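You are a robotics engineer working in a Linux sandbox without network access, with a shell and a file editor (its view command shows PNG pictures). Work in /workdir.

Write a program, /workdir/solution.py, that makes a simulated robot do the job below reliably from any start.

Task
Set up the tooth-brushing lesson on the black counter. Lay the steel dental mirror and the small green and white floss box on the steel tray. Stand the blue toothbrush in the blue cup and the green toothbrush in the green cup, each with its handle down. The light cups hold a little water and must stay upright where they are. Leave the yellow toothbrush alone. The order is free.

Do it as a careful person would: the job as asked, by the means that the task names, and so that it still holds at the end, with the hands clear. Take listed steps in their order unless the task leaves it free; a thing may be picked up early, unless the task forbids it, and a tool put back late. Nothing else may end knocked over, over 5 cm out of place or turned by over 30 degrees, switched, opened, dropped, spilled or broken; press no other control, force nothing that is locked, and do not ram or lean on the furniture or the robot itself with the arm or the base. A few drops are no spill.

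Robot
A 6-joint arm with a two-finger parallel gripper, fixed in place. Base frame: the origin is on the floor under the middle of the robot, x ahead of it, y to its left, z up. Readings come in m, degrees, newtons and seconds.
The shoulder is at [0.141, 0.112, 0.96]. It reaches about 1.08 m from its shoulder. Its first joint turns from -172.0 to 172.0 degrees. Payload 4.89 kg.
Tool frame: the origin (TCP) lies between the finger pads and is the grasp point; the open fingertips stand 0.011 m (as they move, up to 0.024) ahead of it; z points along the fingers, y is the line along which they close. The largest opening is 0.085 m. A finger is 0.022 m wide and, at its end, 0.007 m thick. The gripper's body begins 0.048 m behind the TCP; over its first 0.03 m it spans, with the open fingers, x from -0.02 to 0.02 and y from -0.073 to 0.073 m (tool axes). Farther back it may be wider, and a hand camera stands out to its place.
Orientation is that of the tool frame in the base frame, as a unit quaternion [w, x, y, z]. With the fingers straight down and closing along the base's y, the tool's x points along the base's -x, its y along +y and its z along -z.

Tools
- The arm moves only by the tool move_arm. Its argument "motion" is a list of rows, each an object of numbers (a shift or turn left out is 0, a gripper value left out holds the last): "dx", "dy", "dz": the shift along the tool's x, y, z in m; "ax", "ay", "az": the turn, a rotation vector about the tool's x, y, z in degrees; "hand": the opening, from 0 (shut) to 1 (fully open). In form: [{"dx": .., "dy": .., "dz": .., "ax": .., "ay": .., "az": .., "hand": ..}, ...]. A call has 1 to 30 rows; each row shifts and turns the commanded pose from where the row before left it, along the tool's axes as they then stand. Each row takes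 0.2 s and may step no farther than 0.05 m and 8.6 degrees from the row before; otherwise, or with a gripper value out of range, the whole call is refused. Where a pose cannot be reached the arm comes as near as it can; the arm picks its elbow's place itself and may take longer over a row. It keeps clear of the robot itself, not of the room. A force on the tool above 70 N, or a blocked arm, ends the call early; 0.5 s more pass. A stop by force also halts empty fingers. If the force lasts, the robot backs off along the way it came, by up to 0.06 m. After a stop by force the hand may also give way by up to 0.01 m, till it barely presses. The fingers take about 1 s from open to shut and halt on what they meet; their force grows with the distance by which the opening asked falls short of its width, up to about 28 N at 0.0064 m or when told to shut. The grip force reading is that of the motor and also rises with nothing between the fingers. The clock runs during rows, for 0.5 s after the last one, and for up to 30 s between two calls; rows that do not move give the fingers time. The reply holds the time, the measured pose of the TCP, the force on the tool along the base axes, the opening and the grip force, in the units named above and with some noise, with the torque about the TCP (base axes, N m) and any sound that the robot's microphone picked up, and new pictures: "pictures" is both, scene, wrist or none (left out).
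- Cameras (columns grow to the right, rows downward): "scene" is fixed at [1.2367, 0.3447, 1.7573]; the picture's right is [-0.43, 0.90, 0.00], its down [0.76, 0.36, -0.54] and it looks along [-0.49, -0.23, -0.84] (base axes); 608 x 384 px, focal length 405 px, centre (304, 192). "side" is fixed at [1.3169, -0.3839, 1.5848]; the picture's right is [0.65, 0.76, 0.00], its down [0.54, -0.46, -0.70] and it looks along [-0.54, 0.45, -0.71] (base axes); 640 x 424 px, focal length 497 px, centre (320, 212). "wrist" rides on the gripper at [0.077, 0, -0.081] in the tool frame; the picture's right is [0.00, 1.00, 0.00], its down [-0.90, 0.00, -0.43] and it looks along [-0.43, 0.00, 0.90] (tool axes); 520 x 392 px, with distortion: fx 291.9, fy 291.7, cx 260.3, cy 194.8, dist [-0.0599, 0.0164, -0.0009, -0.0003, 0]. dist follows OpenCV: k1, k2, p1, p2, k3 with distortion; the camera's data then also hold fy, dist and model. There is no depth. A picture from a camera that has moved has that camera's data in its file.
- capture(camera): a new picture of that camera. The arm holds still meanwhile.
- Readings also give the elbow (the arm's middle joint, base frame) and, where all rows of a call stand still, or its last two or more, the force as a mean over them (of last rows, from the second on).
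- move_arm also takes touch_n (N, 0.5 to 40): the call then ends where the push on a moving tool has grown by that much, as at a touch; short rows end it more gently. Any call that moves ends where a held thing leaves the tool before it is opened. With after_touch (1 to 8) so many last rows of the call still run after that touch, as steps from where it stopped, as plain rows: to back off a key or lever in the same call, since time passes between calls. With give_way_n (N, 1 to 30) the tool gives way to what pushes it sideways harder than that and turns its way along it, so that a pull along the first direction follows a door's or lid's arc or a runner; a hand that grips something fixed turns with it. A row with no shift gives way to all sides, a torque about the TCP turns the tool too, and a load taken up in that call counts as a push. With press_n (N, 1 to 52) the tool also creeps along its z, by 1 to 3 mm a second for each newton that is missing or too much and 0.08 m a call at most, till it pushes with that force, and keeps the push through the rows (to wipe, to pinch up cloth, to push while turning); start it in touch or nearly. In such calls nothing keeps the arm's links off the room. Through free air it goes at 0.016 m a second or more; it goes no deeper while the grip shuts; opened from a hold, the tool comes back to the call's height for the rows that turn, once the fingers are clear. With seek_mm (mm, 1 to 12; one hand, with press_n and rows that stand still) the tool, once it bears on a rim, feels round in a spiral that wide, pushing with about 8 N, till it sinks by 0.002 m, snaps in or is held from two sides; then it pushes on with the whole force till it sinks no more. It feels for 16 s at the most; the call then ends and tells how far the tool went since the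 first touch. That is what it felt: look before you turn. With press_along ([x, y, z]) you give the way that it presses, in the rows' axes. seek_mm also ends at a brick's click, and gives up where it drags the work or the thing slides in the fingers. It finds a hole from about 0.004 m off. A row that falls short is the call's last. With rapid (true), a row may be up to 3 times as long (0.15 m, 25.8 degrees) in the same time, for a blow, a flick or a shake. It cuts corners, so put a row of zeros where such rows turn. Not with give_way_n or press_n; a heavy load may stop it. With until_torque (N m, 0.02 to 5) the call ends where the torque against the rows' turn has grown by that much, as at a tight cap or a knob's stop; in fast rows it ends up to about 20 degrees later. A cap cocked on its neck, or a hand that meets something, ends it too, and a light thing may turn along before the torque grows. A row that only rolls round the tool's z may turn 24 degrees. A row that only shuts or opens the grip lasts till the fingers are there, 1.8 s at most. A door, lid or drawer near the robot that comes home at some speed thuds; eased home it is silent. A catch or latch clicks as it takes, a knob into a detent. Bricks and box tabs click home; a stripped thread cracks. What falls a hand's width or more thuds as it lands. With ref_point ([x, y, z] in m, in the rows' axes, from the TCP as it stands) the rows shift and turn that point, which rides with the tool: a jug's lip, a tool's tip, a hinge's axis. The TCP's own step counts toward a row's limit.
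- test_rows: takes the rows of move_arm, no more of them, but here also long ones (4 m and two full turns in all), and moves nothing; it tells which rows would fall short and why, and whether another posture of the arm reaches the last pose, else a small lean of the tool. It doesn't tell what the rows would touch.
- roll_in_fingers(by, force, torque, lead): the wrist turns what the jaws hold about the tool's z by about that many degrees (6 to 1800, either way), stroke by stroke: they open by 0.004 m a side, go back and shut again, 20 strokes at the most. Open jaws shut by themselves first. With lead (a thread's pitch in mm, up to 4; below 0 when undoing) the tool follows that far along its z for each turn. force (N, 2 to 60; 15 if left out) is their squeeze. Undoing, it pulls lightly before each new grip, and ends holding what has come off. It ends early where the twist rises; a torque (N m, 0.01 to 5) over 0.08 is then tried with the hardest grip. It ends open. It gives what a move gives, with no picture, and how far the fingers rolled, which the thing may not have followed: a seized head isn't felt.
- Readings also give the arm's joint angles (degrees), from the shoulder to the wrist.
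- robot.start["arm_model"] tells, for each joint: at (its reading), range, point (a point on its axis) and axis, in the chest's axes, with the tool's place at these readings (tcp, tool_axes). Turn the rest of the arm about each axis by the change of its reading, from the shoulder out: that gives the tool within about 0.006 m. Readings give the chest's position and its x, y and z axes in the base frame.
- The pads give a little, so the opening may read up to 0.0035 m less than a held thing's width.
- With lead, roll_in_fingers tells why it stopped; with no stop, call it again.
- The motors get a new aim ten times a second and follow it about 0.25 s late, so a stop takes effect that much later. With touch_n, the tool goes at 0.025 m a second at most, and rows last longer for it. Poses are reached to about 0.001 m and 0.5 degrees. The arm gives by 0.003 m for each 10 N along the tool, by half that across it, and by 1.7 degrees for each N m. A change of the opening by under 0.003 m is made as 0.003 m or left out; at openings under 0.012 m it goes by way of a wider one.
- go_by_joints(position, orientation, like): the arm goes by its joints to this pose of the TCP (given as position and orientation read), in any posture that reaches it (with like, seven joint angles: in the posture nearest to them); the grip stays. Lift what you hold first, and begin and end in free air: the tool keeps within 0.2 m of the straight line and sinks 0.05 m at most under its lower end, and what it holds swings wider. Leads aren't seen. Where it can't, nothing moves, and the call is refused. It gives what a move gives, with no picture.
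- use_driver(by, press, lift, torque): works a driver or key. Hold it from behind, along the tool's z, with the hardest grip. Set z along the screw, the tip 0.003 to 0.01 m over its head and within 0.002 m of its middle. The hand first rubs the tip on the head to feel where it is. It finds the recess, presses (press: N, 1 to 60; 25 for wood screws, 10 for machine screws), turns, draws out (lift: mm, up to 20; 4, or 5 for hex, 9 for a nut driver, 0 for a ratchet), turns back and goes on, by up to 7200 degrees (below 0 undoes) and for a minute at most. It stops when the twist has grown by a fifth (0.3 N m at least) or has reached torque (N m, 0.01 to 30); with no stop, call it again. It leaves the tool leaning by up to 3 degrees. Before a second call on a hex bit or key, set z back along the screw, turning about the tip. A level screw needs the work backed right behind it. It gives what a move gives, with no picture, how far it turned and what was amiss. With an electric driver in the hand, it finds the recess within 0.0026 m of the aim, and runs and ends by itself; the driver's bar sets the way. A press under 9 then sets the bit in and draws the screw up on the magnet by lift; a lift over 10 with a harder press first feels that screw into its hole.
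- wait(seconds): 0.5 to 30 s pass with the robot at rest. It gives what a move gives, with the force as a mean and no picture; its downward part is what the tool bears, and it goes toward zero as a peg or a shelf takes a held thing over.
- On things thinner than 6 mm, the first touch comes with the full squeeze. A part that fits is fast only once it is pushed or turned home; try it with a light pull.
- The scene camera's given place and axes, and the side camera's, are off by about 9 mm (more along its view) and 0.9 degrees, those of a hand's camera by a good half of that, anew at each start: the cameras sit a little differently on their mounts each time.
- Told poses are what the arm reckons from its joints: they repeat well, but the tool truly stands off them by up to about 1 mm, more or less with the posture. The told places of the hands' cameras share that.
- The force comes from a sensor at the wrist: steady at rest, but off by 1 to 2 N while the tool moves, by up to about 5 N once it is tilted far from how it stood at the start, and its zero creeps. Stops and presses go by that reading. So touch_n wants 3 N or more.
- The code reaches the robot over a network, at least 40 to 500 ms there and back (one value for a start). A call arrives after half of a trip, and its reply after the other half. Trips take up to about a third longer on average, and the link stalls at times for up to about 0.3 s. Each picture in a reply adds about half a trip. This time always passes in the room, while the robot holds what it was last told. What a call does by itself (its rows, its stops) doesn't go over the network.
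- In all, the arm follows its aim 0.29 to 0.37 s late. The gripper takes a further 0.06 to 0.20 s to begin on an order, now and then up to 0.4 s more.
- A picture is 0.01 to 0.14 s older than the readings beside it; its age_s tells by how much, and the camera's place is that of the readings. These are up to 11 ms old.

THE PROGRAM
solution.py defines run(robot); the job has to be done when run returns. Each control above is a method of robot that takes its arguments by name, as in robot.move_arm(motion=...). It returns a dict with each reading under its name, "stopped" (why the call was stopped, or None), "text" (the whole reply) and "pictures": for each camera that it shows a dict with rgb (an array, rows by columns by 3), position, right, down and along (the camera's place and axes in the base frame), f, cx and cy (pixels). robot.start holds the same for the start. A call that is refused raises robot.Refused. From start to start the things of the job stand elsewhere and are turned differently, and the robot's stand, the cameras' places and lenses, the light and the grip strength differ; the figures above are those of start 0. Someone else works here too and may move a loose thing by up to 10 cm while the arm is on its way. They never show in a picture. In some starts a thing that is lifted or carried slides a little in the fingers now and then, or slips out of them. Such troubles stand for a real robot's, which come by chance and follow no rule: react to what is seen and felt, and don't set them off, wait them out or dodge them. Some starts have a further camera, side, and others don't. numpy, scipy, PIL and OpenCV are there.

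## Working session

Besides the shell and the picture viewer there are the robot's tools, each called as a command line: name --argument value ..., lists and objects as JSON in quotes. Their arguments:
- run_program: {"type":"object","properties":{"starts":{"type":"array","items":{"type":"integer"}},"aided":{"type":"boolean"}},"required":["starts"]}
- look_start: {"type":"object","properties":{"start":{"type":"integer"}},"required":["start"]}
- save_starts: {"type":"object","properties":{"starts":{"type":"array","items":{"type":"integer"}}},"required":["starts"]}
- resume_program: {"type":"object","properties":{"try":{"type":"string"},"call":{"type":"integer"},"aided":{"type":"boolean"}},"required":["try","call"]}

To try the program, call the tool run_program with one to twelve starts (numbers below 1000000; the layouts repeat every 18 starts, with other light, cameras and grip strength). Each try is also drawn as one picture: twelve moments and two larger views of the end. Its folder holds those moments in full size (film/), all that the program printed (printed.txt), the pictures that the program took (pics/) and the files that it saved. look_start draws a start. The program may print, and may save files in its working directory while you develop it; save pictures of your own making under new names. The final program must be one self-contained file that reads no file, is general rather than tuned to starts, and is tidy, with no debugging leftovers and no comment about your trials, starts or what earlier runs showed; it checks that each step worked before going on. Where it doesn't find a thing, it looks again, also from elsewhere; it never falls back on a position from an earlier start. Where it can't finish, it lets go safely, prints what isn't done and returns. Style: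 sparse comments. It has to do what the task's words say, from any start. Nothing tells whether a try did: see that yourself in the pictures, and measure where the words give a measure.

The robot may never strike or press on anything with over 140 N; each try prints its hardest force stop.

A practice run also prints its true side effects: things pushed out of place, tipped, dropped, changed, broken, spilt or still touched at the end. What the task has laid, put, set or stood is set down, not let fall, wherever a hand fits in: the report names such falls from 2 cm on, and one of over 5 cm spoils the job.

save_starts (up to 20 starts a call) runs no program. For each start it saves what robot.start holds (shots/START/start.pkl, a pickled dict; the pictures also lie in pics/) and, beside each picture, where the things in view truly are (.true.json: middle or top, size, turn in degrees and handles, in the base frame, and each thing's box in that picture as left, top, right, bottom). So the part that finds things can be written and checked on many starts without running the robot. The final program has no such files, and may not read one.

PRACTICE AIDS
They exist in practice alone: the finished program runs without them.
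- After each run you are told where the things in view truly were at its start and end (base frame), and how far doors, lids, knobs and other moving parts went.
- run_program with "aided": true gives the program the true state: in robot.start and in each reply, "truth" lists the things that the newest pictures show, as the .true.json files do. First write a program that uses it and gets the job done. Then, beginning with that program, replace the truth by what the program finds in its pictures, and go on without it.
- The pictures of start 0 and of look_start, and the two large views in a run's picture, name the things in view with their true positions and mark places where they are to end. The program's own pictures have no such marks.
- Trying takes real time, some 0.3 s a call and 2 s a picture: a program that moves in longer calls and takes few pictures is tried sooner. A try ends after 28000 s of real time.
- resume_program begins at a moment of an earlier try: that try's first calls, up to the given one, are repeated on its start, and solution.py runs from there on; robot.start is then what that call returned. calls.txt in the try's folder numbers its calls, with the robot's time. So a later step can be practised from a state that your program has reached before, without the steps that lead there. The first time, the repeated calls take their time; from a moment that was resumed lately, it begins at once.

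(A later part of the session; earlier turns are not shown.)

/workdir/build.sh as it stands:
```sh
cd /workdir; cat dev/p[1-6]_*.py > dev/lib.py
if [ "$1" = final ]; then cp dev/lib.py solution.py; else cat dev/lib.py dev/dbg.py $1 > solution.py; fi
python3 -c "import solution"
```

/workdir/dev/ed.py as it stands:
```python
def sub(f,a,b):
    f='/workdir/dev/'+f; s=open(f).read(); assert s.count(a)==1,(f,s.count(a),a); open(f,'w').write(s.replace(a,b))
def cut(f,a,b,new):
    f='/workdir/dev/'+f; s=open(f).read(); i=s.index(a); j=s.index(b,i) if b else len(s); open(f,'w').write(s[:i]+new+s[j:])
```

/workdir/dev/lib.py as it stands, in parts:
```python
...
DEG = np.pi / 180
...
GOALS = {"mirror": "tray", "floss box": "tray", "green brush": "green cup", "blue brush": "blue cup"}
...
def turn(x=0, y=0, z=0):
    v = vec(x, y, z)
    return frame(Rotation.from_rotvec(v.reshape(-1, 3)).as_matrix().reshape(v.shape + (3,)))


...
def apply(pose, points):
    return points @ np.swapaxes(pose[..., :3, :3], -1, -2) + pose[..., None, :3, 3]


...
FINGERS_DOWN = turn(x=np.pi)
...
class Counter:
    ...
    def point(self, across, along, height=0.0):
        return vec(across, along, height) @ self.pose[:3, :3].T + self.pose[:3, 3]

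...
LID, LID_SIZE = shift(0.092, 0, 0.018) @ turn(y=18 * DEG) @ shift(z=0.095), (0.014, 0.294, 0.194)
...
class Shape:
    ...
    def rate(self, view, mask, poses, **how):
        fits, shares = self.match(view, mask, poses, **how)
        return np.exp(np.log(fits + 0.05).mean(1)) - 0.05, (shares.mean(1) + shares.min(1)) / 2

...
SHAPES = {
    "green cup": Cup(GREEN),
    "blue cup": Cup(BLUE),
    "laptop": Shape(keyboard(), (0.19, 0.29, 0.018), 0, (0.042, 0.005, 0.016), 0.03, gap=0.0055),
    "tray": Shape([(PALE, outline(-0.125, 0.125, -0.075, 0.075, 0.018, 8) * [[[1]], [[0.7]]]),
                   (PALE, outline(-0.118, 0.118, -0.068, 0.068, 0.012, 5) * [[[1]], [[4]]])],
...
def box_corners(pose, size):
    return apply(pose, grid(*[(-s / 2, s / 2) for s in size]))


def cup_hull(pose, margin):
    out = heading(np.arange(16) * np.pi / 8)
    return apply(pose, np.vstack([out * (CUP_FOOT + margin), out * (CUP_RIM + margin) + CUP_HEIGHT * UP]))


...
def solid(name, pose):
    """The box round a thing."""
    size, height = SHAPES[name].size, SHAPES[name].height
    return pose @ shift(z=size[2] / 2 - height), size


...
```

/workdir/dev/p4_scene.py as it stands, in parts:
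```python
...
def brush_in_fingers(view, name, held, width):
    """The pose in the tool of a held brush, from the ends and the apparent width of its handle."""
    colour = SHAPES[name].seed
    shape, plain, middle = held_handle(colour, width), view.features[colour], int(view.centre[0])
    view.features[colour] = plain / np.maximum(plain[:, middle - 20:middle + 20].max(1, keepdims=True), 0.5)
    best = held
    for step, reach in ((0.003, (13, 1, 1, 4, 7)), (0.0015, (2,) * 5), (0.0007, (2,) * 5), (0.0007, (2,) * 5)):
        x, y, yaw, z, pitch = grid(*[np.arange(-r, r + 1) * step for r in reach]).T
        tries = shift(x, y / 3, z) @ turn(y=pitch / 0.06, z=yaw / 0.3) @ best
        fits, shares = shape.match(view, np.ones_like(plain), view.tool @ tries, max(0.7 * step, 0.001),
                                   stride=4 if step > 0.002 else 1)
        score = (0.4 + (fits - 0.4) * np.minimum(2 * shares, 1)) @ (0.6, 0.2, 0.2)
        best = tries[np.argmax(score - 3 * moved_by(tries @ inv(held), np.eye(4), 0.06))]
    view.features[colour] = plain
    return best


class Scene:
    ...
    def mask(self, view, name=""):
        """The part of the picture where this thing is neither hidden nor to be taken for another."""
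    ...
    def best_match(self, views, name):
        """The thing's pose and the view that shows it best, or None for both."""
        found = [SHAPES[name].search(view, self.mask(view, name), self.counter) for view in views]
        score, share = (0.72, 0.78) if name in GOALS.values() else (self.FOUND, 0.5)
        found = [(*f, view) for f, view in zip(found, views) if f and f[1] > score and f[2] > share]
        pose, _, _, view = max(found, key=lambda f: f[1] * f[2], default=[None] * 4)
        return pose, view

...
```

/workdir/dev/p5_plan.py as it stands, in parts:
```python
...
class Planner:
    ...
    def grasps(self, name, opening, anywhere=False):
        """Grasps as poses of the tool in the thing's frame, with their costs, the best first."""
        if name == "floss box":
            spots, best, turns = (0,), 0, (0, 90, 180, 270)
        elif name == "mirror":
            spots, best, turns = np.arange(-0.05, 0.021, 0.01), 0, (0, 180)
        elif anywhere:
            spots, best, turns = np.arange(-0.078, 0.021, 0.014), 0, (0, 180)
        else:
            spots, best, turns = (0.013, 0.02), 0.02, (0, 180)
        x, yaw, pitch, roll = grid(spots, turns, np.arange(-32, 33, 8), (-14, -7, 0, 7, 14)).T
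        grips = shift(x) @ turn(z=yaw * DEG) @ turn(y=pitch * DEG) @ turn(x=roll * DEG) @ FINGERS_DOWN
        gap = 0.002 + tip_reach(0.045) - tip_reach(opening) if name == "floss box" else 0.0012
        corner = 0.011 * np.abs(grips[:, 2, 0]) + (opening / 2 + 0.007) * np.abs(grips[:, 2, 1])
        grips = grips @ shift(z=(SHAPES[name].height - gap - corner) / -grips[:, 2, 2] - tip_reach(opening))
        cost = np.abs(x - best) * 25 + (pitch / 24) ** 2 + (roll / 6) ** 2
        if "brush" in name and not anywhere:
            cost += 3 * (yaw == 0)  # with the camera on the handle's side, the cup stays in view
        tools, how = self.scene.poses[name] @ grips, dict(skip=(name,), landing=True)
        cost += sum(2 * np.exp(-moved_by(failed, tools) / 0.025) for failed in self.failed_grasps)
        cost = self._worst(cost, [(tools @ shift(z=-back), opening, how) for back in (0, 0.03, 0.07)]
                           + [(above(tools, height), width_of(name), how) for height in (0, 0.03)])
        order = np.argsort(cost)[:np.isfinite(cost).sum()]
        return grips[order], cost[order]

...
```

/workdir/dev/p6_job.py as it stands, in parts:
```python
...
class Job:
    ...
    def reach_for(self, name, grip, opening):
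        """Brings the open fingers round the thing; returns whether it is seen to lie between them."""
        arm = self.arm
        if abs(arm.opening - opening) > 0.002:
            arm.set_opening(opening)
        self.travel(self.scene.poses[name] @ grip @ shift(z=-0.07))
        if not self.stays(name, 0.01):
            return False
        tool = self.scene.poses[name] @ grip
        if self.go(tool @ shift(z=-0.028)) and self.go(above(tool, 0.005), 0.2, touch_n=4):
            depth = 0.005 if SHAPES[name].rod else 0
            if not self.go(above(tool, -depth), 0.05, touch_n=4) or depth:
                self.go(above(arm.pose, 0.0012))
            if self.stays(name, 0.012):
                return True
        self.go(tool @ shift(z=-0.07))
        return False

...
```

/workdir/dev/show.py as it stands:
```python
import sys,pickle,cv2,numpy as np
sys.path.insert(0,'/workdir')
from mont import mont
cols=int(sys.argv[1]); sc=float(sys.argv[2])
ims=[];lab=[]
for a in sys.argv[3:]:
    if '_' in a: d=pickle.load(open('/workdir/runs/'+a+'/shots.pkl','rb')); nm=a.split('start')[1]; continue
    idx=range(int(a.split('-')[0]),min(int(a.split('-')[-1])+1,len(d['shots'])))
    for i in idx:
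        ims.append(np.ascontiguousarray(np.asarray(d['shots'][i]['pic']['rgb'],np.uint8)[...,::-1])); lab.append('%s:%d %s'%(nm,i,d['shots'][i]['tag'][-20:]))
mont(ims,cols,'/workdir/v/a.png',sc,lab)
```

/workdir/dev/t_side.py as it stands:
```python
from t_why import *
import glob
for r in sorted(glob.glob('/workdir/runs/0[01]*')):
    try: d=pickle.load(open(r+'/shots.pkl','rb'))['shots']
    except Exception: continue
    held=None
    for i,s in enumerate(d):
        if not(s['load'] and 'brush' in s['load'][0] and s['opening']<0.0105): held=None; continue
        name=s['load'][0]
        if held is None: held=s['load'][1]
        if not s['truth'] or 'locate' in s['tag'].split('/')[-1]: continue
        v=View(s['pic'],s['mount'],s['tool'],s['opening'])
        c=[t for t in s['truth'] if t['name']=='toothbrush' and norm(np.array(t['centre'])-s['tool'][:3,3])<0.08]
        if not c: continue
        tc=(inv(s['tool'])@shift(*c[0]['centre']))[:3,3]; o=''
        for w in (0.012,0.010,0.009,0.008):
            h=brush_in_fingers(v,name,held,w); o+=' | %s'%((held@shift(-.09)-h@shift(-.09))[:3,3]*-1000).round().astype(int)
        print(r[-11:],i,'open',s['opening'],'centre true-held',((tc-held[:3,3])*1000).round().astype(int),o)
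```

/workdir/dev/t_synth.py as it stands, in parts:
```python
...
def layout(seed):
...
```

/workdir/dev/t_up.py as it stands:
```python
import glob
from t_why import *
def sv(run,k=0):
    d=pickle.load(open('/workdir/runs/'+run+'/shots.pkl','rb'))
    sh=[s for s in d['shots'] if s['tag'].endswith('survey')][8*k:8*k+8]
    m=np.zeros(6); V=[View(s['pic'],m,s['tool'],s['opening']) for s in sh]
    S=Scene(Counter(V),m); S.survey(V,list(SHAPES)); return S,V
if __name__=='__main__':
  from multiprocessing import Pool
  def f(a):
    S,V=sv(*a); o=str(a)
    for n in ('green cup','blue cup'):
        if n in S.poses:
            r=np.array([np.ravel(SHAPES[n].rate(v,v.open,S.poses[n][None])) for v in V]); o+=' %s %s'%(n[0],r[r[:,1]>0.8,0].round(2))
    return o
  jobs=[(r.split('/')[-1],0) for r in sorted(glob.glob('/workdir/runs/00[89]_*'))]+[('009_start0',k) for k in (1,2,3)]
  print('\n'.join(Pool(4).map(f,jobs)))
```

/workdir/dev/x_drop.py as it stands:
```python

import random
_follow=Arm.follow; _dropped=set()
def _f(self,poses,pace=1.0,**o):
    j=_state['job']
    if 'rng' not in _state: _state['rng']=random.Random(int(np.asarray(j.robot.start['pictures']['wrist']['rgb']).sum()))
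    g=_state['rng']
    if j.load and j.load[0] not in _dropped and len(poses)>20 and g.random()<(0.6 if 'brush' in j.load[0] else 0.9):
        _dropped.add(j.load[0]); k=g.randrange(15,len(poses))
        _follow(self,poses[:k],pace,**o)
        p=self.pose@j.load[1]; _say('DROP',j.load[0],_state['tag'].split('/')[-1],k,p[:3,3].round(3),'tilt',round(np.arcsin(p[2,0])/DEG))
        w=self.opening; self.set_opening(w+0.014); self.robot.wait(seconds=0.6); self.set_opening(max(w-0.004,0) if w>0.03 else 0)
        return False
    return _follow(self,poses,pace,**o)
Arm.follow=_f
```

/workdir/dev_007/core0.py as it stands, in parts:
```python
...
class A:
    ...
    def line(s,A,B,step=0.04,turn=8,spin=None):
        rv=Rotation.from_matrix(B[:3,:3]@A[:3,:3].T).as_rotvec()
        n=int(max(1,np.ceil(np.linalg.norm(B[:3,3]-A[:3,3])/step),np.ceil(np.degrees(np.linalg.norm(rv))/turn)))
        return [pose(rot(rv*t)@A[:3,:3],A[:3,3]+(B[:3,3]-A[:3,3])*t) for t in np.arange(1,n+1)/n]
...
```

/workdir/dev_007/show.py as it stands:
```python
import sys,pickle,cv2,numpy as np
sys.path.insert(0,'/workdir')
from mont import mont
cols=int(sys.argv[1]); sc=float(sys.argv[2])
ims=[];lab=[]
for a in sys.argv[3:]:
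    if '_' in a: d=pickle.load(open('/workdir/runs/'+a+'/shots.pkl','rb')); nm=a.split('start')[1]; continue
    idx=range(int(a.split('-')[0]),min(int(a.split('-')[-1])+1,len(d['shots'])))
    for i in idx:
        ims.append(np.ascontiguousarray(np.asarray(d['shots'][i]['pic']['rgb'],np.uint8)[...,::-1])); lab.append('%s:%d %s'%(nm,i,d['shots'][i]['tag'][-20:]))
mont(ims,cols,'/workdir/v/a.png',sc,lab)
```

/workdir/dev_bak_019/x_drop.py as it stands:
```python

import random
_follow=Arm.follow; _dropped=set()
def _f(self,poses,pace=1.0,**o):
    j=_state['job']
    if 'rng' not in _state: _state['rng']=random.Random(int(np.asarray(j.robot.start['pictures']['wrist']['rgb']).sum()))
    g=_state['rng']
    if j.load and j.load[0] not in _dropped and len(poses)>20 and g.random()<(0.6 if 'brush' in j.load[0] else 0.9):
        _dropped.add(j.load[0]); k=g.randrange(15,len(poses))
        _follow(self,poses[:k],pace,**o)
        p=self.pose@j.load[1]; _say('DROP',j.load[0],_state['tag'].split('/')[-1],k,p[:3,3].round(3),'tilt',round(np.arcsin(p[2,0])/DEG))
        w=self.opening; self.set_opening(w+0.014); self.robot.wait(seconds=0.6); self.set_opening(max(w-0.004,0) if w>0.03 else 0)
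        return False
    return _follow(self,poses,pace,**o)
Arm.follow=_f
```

```bash
cd /workdir/dev; sed -i 's/depth = 0.005 if/depth = 0.008 if/' p6_job.py; sh ../build.sh; sed -i "s/if not(s\['load'\] and/if not(s.get('load') and/" t_side.py; OMP_NUM_THREADS=1 python3 t_side.py | head -50
```

```text
/007_start5 43 open 0.0061 centre true-held [-28   0  -1]  | [-16   4  -2] | [-15   4 -13] | [-12   3 -19] | [-12   2 -46]
019_start21 38 open 0.0092 centre true-held [-2 -4  0]  | [  9  -4 -19] | [  9  -5 -19] | [-4 -6  1] | [-3 -6  1]
019_start21 39 open 0.0092 centre true-held [-1 -4  1]  | [ 11  -4 -21] | [  9  -5 -18] | [  9  -5 -17] | [  9  -6 -17]
019_start21 40 open 0.0092 centre true-held [-2 -4  0]  | [  8  -4 -19] | [  8  -5 -19] | [  9  -5 -16] | [  9  -6 -16]
019_start21 41 open 0.0092 centre true-held [-2 -4  0]  | [  8  -3 -17] | [  9  -5 -18] | [  8  -5 -17] | [  8  -5 -17]
019_start21 51 open 0.0092 centre true-held [ 4  3 -2]  | [-5  1 17] | [0 1 2] | [ 1  1 -1] | [ 3  1 -8]
019_start21 52 open 0.0092 centre true-held [6 4 0]  | [-1  0  4] | [-2  1  7] | [2 1 1] | [ 3  1 -5]
019_start21 53 open 0.0092 centre true-held [5 3 0]  | [ 1 -2 -1] | [-2  0  4] | [ 1  0 -1] | [ 1  1 -1]
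019_start24 43 open 0.0088 centre true-held [ 5 -4 -4]  | [-8  2 13] | [-1  1  2] | [ 1  1 -3] | [  7   1 -12]
019_start24 44 open 0.0091 centre true-held [ 5 -5 -4]  | [-11   2  17] | [0 1 1] | [ 2  1 -3] | [  8   0 -14]
019_start24 45 open 0.0091 centre true-held [ 5 -4 -4]  | [-8  1  7] | [-1  0  0] | [ 2  0 -4] | [  4  -1 -12]
019_start29 33 open 0.0092 centre true-held [ 5 -3 -1]  | [-5  3 19] | [-1  2  4] | [ 1  1 -1] | [  3   1 -11]
019_start29 34 open 0.0092 centre true-held [ 5 -3 -1]  | [-5  2 19] | [-3  2  6] | [1 1 1] | [ 4  1 -2]
019_start29 35 open 0.0092 centre true-held [ 5 -3 -1]  | [-5  2 19] | [-4  1  7] | [1 1 1] | [ 1  1 -7]
019_start29 36 open 0.0092 centre true-held [ 4 -3 -2]  | [-5  2 19] | [0 2 3] | [1 1 2] | [ 3  1 -4]
019_start29 37 open 0.0092 centre true-held [ 4 -3 -2]  | [-5  2 19] | [-1  1  3] | [ 1  1 -1] | [ 2  1 -8]
019_start29 38 open 0.0092 centre true-held [ 5 -3 -2]  | [-5  2 19] | [-3  2  6] | [1 2 1] | [ 3  1 -8]
019_start29 39 open 0.0092 centre true-held [ 5 -3 -2]  | [-6  2 19] | [0 2 4] | [0 2 1] | [ 3  2 -5]
019_start29 40 open 0.0092 centre true-held [ 5 -3 -2]  | [-8  3 22] | [-1  2  3] | [1 2 0] | [ 2  2 -8]
019_start29 41 open 0.0092 centre true-held [ 4 -3 -2]  | [-5  2 19] | [-2  1  4] | [1 1 1] | [ 2  1 -9]
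019_start29 42 open 0.0092 centre true-held [ 5 -2 -3]  | [-10   2  19] | [1 2 3] | [1 2 1] | [ 3  1 -9]
019_start29 43 open 0.0092 centre true-held [ 5 -3 -2]  | [-5  2 19] | [-1  2  3] | [1 2 0] | [ 3  1 -9]
019_start29 47 open 0.0092 centre true-held [ 4 -2 -1]  | [-10   2  20] | [-1  1  5] | [ 1  1 -1] | [ 6  1 -6]
019_start29 48 open 0.0092 centre true-held [ 4 -3 -1]  | [-9  2 22] | [-3  2  8] | [1 1 1] | [ 3  1 -3]
019_start29 49 open 0.0092 centre true-held [ 4 -3 -1]  | [-9  2 24] | [-3  1  9] | [1 1 0] | [ 3  1 -4]
019_start29 50 open 0.0092 centre true-held [ 3 -3 -2]  | [-8  3 19] | [0 2 3] | [0 2 0] | [ 2  2 -4]
019_start29 51 open 0.0092 centre true-held [ 4 -3 -1]  | [-10   2  22] | [-1  2  2] | [ 1  2 -1] | [  3   1 -10]
019_start29 52 open 0.0092 centre true-held [ 4 -2 -2]  | [-7  2 19] | [-4  2  7] | [1 2 1] | [ 4  2 -6]
019_start29 53 open 0.0092 centre true-held [ 4 -3 -2]  | [-14   3  22] | [-1  2  4] | [0 2 0] | [ 6  2 -6]
019_start29 54 open 0.0092 centre true-held [ 4 -3 -2]  | [-10   2  22] | [-1  2  2] | [ 1  2 -1] | [  4   1 -11]
019_start29 55 open 0.0092 centre true-held [ 4 -2 -2]  | [-10   3  22] | [-2  2  4] | [ 0  2 -1] | [ 3  2 -8]
019_start29 56 open 0.0092 centre true-held [ 3 -3 -2]  | [-14   3  20] | [0 2 0] | [ 0  2 -1] | [ 3  2 -7]
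019_start29 57 open 0.0092 centre true-held [ 4 -2 -3]  | [-9  3 22] | [-1  2  3] | [1 2 0] | [ 3  2 -9]
019_start29 81 open 0.0089 centre true-held [ 3 -4 -1]  | [-3  0  8] | [-3  0  5] | [0 0 0] | [ 3  0 -4]
019_start29 82 open 0.0089 centre true-held [ 3 -3  0]  | [0 2 1] | [-3  1  6] | [ 0  1 -1] | [ 2  0 -5]
019_start29 83 open 0.0089 centre true-held [ 3 -3 -1]  | [ 1 -1  0] | [-3  1  5] | [0 1 1] | [ 1  1 -2]
019_start29 84 open 0.0089 centre true-held [ 3 -3 -2]  | [-1 -1  0] | [-4  1  3] | [0 1 3] | [ 2  0 -2]
019_start31 39 open 0.0091 centre true-held [ 3 -3 -1]  | [-5  3 18] | [-2  2  4] | [1 2 0] | [ 6  2 -6]
019_start31 40 open 0.0091 centre true-held [ 3 -3 -1]  | [-5  2 17] | [-2  2  7] | [0 1 0] | [ 2  1 -6]
019_start31 41 open 0.0091 centre true-held [ 2 -3 -1]  | [0 0 1] | [-1  2  3] | [-1  2  1] | [ 1  1 -2]
```

```bash
cd /workdir; python3 dev/show.py 3 0.9 019_start21 36-41; sed -i 's/(0.003, (13, 1, 1, 4, 7))/(0.003, (13, 1, 4, 4, 7))/' dev/p4_scene.py; sh build.sh; cd dev; time OMP_NUM_THREADS=1 python3 t_side.py | head -11
```

```text
/007_start5 43 open 0.0061 centre true-held [-28   0  -1]  | [-16   4  -2] | [-15   4 -13] | [-13   4 -20] | [-13   4 -20]
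019_start21 38 open 0.0092 centre true-held [-2 -4  0]  | [-3 -8  1] | [-3 -7  1] | [-3 -7  2] | [-3 -7  1]
019_start21 39 open 0.0092 centre true-held [-1 -4  1]  | [-3 -6  2] | [-3 -7  2] | [-3 -7  2] | [-3 -7  2]
019_start21 40 open 0.0092 centre true-held [-2 -4  0]  | [-5 -8  2] | [-5 -7  2] | [-5 -7  3] | [  9  -7 -19]
019_start21 41 open 0.0092 centre true-held [-2 -4  0]  | [  9  -3 -18] | [  9  -7 -18] | [  9  -6 -17] | [  8  -7 -16]
019_start21 51 open 0.0092 centre true-held [ 4  3 -2]  | [-5  1 17] | [0 1 2] | [ 1  1 -1] | [ 3  1 -8]
019_start21 52 open 0.0092 centre true-held [6 4 0]  | [-1  0  4] | [-2  1  7] | [2 1 1] | [ 3  1 -5]
019_start21 53 open 0.0092 centre true-held [5 3 0]  | [ 1 -2 -1] | [-2  0  4] | [ 1  0 -1] | [ 1  1 -1]
019_start24 43 open 0.0088 centre true-held [ 5 -4 -4]  | [-8  2 13] | [-1  1  2] | [ 1  1 -3] | [  7   1 -12]
019_start24 44 open 0.0091 centre true-held [ 5 -5 -4]  | [-11   2  17] | [0 1 1] | [ 2  1 -3] | [  8   0 -14]
019_start24 45 open 0.0091 centre true-held [ 5 -4 -4]  | [-8  1  7] | [-1  0  0] | [ 2  0 -4] | [  4  -1 -12]
real	1m50.635s
user	1m31.026s
sys	0m23.621s
```

View /workdir/v/a.png

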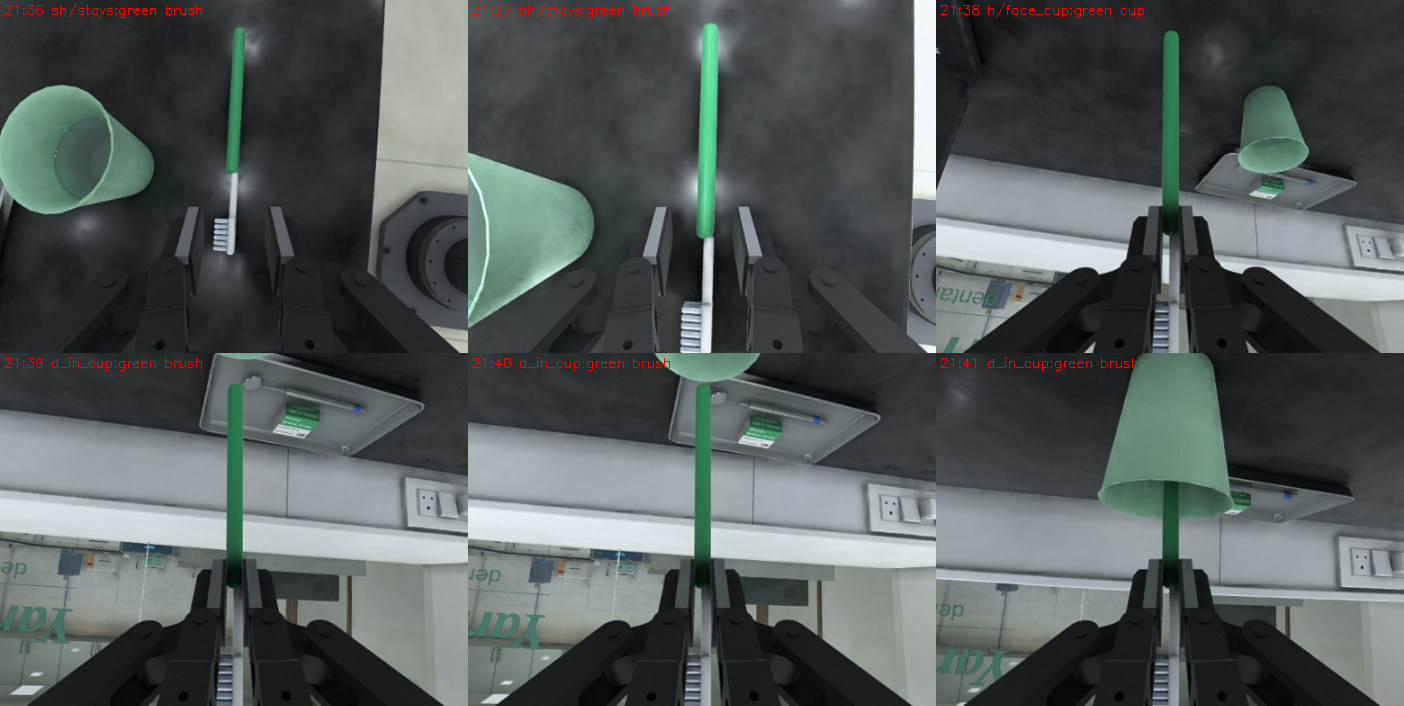

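```bash
cd /workdir; sed -i 's/(0.003, (13, 1, 4, 4, 7))/(0.003, (13, 1, 1, 4, 7))/' dev/p4_scene.py; cd dev; python3 - <<'E'
from ed import *
sub('p5_plan.py','turn(y=pitch * DEG) @ turn(x=roll * DEG) @ FINGERS_DOWN','turn(x=roll * DEG) @ turn(y=pitch * DEG) @ FINGERS_DOWN')
E
cd ..; sh build.sh; cat dev/t_synth.py; cat dev/t_one.py; cd dev; cat > t_sv.py <<'E'
from t_up import *
from multiprocessing import Pool
def f(r):
    S,V=sv(r); o=r[-11:]+' missed %s'%sorted(S.missed)
    t=[np.ravel(SHAPES['tray'].rate(v,S.mask(v,'tray'),S.poses['tray'][None])) for v in V]; t=np.array(t)
    return o+' tray %s'%t[t[:,1]>0.78,0].round(2)
print('\n'.join(Pool(2).map(f,[r.split('/')[-1] for r in sorted(glob.glob('/workdir/runs/01[789]_*'))])))
E
OMP_NUM_THREADS=1 python3 t_sv.py
```

```text
import sys,pickle,glob,time,io,contextlib,collections
from lib import *
START=pickle.load(open('/workdir/shots/0/start.pkl','rb'))
def bases():
    out=[]
    for r in sorted(glob.glob('/workdir/runs/00[89]_*')):
        if r.endswith('start0'): continue
        d=pickle.load(open(r+'/shots.pkl','rb')); s=d['shots'][8]
        out.append((d['counter'],{k:s['poses'][k] for k in ('laptop','yellow brush') if k in s['poses']},d['cord']))
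    return out
try: B=pickle.load(open('bases.pkl','rb'))
except Exception: B=bases(); pickle.dump(B,open('bases.pkl','wb'))
R={'tray':(0.25,0.42,-0.17,0.22),'blue cup':(0.06,0.44,0.03,0.44),'green cup':(0.06,0.44,-0.42,0),'mirror':(0.06,0.22,-0.3,0.2),'floss box':(0.05,0.33,-0.25,0.06),'blue brush':(0.08,0.38,0,0.49),'green brush':(0.08,0.38,-0.46,-0.15)}
def layout(seed):
    g=np.random.default_rng(seed); cn,fixed,cord=B[seed%len(B)]
    c=Counter.__new__(Counter); c.angle,c.front,c.depth=cn
    sc=Scene(c,np.zeros(6)); sc.poses=dict(fixed); sc.cord=cord
    for n,(x0,x1,y0,y1) in R.items():
        for _ in range(500):
            p=lying(c.front+g.uniform(x0,x1),g.uniform(y0,y1),g.uniform(0,6.28),TOP+SHAPES[n].height)
            sz=SHAPES[n].size
            pts=apply(p,grid(np.linspace(-.5,.5,13),np.linspace(-.5,.5,7),(0,))*sz+(0,0,0.004))
            if 'cup' in n: pts=cup_hull(p,0)
            loc=c.local(pts)
            if loc[:,0].min()<0.01 or loc[:,0].max()>c.depth-0.02: continue
            d=min([box_distance(pts,*solid(k,q)).min() for k,q in sc.poses.items()]+[sc.distance(pts).min()+0.005])
            if d>0.015: sc.poses[n]=p; break
        else: return layout(seed+100000)
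    return sc
class FArm(Arm):
    def __init__(s,job):
        s.job=job; s.kin=Kinematics(START); s._read(START); s.aim=s.pose; s.gap=1; s.room=1
    def follow(s,poses,pace=1,**o):
        j=s.job; poses=np.asarray(poses)
        if 'touch_n' in o and j.floor is not None and poses[-1][2,3]<j.floor:
            s.pose=s.aim=above(poses[-1],j.floor-poses[-1][2,3]); return False
        s.room=min(s.room,s.kin.room(s.kin.joints(poses)).min())
        s.pose=s.aim=poses[-1]; return True
    def set_opening(s,o):
        s.opening,s.squeeze=(s.job.w,30) if o<s.job.w else (o,0)
class FJob(Job):
    def __init__(s,sc):
        s.robot=type('R',(),{'Refused':KeyboardInterrupt}); s.scene=sc; s.arm=FArm(s); s.plan=Planner(s.arm.kin,sc); s.load=None; s.w=0; s.floor=None
        s.survey_offsets=cycle((0,0.15)); s.asides=0; s.worst=(1,'')
        sc.survey=lambda v,n:None; sc.track=lambda v,n,p,r:(p,1,1); sc.at_goal=lambda v,n:sc.everything()[n] if n in sc.placed else None
    def snap(s): return None
    def sees(s,n,v): s.scene.missed.discard(n); return True
    def check_brush(s,v): return False
    def travel(s,goal):
        r=s.plan.route(s.arm.aim,goal,s.arm.opening,s.load); g=s.plan.clearance(s.arm.kin.joints(r),s.arm.opening,s.load).min()
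        s.worst=min(s.worst,(g,sys._getframe(1).f_code.co_name)); Job.travel(s,goal)
    def reach_for(s,name,grip,opening):
        s.w=width_of(name,grip); s.floor=(s.scene.poses[name]@grip)[2,3]-0.0012; r=Job.reach_for(s,name,grip,opening); s.floor=None; return r
    def lower(s,tool):
        s.floor=tool[2,3]; r=Job.lower(s,tool); s.floor=None; return r
    def put_aside(s): s.asides+=1; Job.put_aside(s)
def one(seed):
    j=FJob(layout(seed)); f=io.StringIO(); t=time.time()
    with contextlib.redirect_stdout(f): j.work()
    return seed,[n for n in GOALS if n not in j.scene.placed],dict(collections.Counter(f.getvalue().splitlines())),j.asides,round(j.worst[0],3),j.worst[1],round(j.arm.room/DEG),round(time.time()-t)
if __name__=='__main__':
    from multiprocessing import Pool
    seeds=range(int(sys.argv[1]),int(sys.argv[2])) if len(sys.argv)==3 else [int(a) for a in sys.argv[2:]]
    res=Pool(2).map(one,seeds,1)
    for r in res:
        if r[1] or r[2] or r[4]<0.001 or r[6]<-2: print(r)
    print(len(res),'failed',sum(bool(r[1]) for r in res),'asides',sum(r[3]>0 for r in res),'time',np.mean([r[-1] for r in res]))
from t_synth import *
seed=int(sys.argv[1]); j=FJob(layout(seed))
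print('front %.2f'%j.scene.counter.front,{k:(*p[:2,3].round(2).tolist(),round(yaw_of(p)/DEG)) for k,p in j.scene.poses.items()})
rt=Planner.route
def route(P,a,b,o,load=None):
    try: return rt(P,a,b,o,load)
    except Trouble:
        print('FAIL',a[:3,3].round(3),b[:3,3].round(3),(P.kin.joints(a)/DEG).round(),(P.kin.joints(b)/DEG).round())
        print(P._way_out(a,o,load)[::4].round(2).tolist(),P._way_out(b,o,load)[::4].round(2).tolist())
        W=[P.clearance(q,o,load) for t,q in P._ways(a,b,o,load)]; print(len(W))
        if W: print((max(W,key=min)[::4]*1000).round())
        raise SystemExit
Planner.route=route
j.work()
017_start18 missed ['blue cup'] tray [0.91 0.99 0.83 0.9 ]
017_start28 missed [] tray [0.98 0.99 0.98]
017_start33 missed [] tray [1.   0.96]
017_start40 missed [] tray [0.88 0.97]
017_start41 missed [] tray [0.82 0.77 0.78 0.82 0.82]
017_start42 missed [] tray [0.93 1.   0.95 0.98]
017_start43 missed [] tray [0.84 0.97 0.98 0.97]
017_start44 missed [] tray [0.92 0.99 0.9  0.99]
017_start47 missed [] tray [0.94 0.99 0.96 1.  ]
017_start48 missed [] tray [0.95 1.   0.93 1.  ]
017_start49 missed [] tray [0.86 0.99 0.97 1.  ]
017_start51 missed [] tray [0.99 0.96]
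018_start36 missed ['blue cup'] tray [0.91 0.96 0.86 0.88]
018_start37 missed [] tray [1.   0.98]
018_start38 missed [] tray [0.87 0.97 0.89 0.95]
018_start39 missed [] tray [0.88 0.96 0.89 0.97]
018_start40 missed [] tray [0.89 0.98]
018_start45 missed [] tray [0.98 0.97 0.94 0.99]
018_start46 missed [] tray [0.99 0.98]
018_start58 missed [] tray [0.86 0.95 0.97]
019_start19 missed [] tray [1.   0.98 0.99]
019_start21 missed [] tray [0.92 0.97 0.91 0.99]
019_start24 missed [] tray [0.95 0.99 0.89 0.95]
019_start29 missed [] tray [0.94 0.98 0.98 1.  ]
019_start31 missed [] tray [0.87 0.99 0.98]
019_start35 missed [] tray [0.89 0.92 0.97]
```

```bash
cd /workdir/dev; python3 - <<'E'
from ed import *
sub('p4_scene.py','score, share = (0.72, 0.78) if name in GOALS.values() else (self.FOUND, 0.5)','score, share = 0.72 if "cup" in name else self.FOUND, 0.78 if name in GOALS.values() else 0.5')
sub('t_synth.py','s.asides=0;','s.asides=0; s.slipped=set(); sc.triangulate=lambda v,n:True;')
E
sh ../build.sh; export OMP_NUM_THREADS=1; timeout 560 python3 t_synth.py x 135 275 86 220 240 342 $(seq 0 90)
```

```text
(135, ['green brush'], {'there is no free way': 15}, 10, np.float64(0.022), 'hover', 10, 20)
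(275, ['green brush'], {'there is no free way': 15}, 15, np.float64(0.026), 'stand_in_cup', 10, 21)
(86, ['blue brush'], {'there is no room to grasp the blue brush': 5}, 0, np.float64(0.009), 'hover', 1, 8)
(220, ['green brush'], {'there is no room to grasp the green brush': 5}, 0, np.float64(0.026), 'stand_in_cup', 10, 9)
(240, ['green brush'], {'there is no room to grasp the green brush': 5}, 0, np.float64(0.025), 'hover', 10, 8)
(342, ['blue brush'], {'there is no room to grasp the blue brush': 5}, 0, np.float64(0.026), 'stand_in_cup', 4, 8)
(86, ['blue brush'], {'there is no room to grasp the blue brush': 5}, 0, np.float64(0.009), 'hover', 1, 8)
97 failed 7 asides 14 time 8.350515463917526
```

```bash
cd /workdir/dev; export OMP_NUM_THREADS=1; python3 t_one.py 135 | cut -c1-400; python3 t_one.py 275 | cut -c1-400; cat > /tmp/b.py <<'E'
import sys; sys.path.insert(0,'/workdir/dev')
from t_synth import *
import cv2
ims=[]
for seed in map(int,sys.argv[1:]):
    sc=layout(seed); im=np.zeros((330,660,3),np.uint8)+30
    px=lambda p:np.stack([330-p[...,1]*500,330-(p[...,0]-0.48)*500],-1).astype(np.int32)
    for n,p in sc.poses.items():
        pts=cup_hull(p,0) if 'cup' in n else box_corners(*solid(n,p))
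        col=(0,255,0) if 'green' in n else (255,100,0) if 'blue' in n else (0,255,255) if 'yel' in n else (200,200,200)
        cv2.polylines(im,[cv2.convexHull(px(pts))],True,col,1)
        if 'brush' in n: cv2.circle(im,tuple(px(apply(p,np.array([[.08,0,0]])))[0].tolist()),4,(255,255,255),-1)
        if n=='laptop': cv2.polylines(im,[cv2.convexHull(px(box_corners(p@LID,LID_SIZE)))],True,(0,0,255),1)
    for q in px(sc.cord): cv2.circle(im,tuple(q.tolist()),1,(255,255,255))
    for a in (0,sc.counter.depth): cv2.line(im,*[tuple(px(sc.counter.point(a,y)).tolist()) for y in(-1,1)],(90,90,90))
    cv2.putText(im,str(seed),(5,20),0,.6,(255,255,255)); ims.append(im)
cv2.imwrite('/workdir/v/a.png',np.vstack([np.hstack(ims[i:i+2]) for i in range(0,len(ims),2)]))
E
python3 /tmp/b.py 86 220 240 342 135 275
```

```text
front 0.62 {'laptop': (0.73, -0.54, -11), 'yellow brush': (0.8, 0.64, -90), 'tray': (0.89, 0.18, 80), 'blue cup': (0.81, 0.43, -138), 'green cup': (0.78, -0.12, 173), 'mirror': (0.73, -0.02, 27), 'floss box': (0.94, -0.02, 13), 'blue brush': (0.75, 0.16, -111), 'green brush': (0.89, -0.43, 76)}
FAIL [ 0.896 -0.399  0.837] [ 0.721 -0.263  0.992] [-26.  75.  22. 104. 121.  76.] [-39.  59.  24.  42.  71.  21.]
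[[0.0, 0.0, 0.0], [0.01, 0.01, 0.05], [-0.0, 0.04, 0.1], [-0.04, 0.04, 0.14], [-0.08, 0.05, 0.18], [-0.13, 0.06, 0.22]] [[0.0, 0.0, 0.0], [-0.02, 0.0, 0.05], [-0.04, 0.0, 0.1], [-0.06, 0.02, 0.15], [-0.08, 0.05, 0.18], [-0.12, 0.08, 0.22]]
73
[  9. -12.  56. 118. 159. 173. 172. 168. 164. 160. 156. 153. 138. 124.
 115. 112. 102.  94.  89.  86.  85.]
front 0.52 {'laptop': (0.63, -0.54, -11), 'yellow brush': (0.7, 0.37, -89), 'tray': (0.85, -0.06, 52), 'blue cup': (0.7, 0.17, 86), 'green cup': (0.78, -0.25, -97), 'mirror': (0.7, 0.04, -164), 'floss box': (0.6, -0.24, -135), 'blue brush': (0.88, 0.26, -106), 'green brush': (0.81, -0.46, -112)}
FAIL [ 0.839 -0.38   0.837] [ 0.582 -0.19   0.877] [-30.  62.  43. 107. 106.  81.] [-32.  16. 121. 153.  93.  12.]
[[0.0, 0.0, 0.0], [0.04, 0.01, 0.03], [0.04, 0.01, 0.09], [0.04, 0.06, 0.13], [0.03, 0.08, 0.18], [0.01, 0.09, 0.23]] [[0.0, 0.0, 0.0], [-0.03, -0.03, 0.04], [-0.03, -0.03, 0.1], [-0.04, -0.02, 0.16], [-0.06, -0.0, 0.21], [-0.08, 0.01, 0.26]]
98
[20. 41.  9. 26. 67. 79. 72. 63. 52. 43. 41. 42. 44. 50. 59. 68. 64. 60.
 57. 55. 54.]
```

View /workdir/v/a.png

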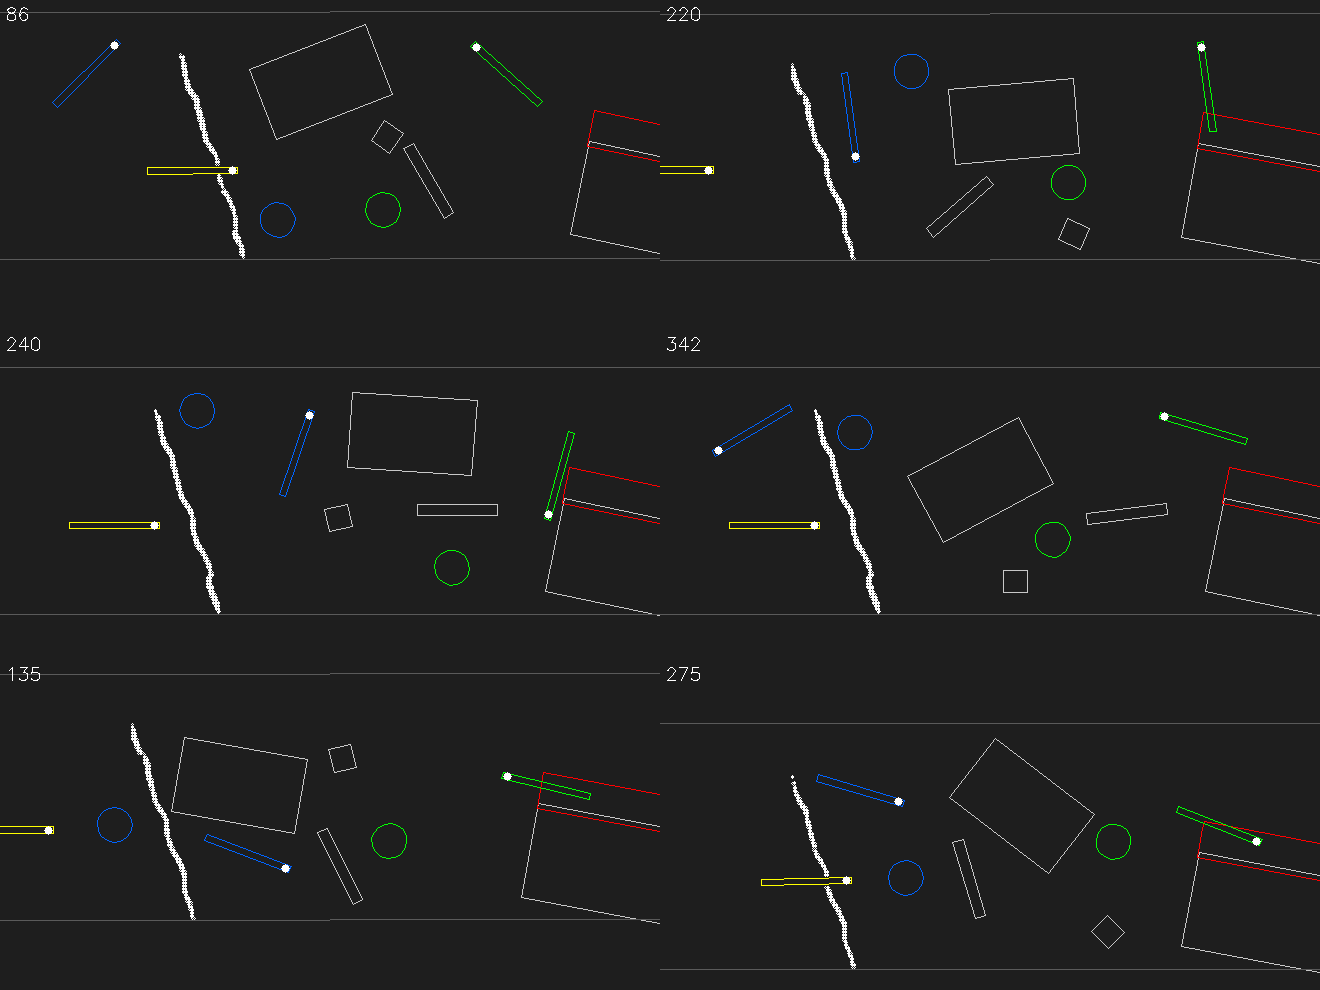

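```bash
cd /workdir; sh build.sh dev/x_drop.py
```

```text
(no output)
```

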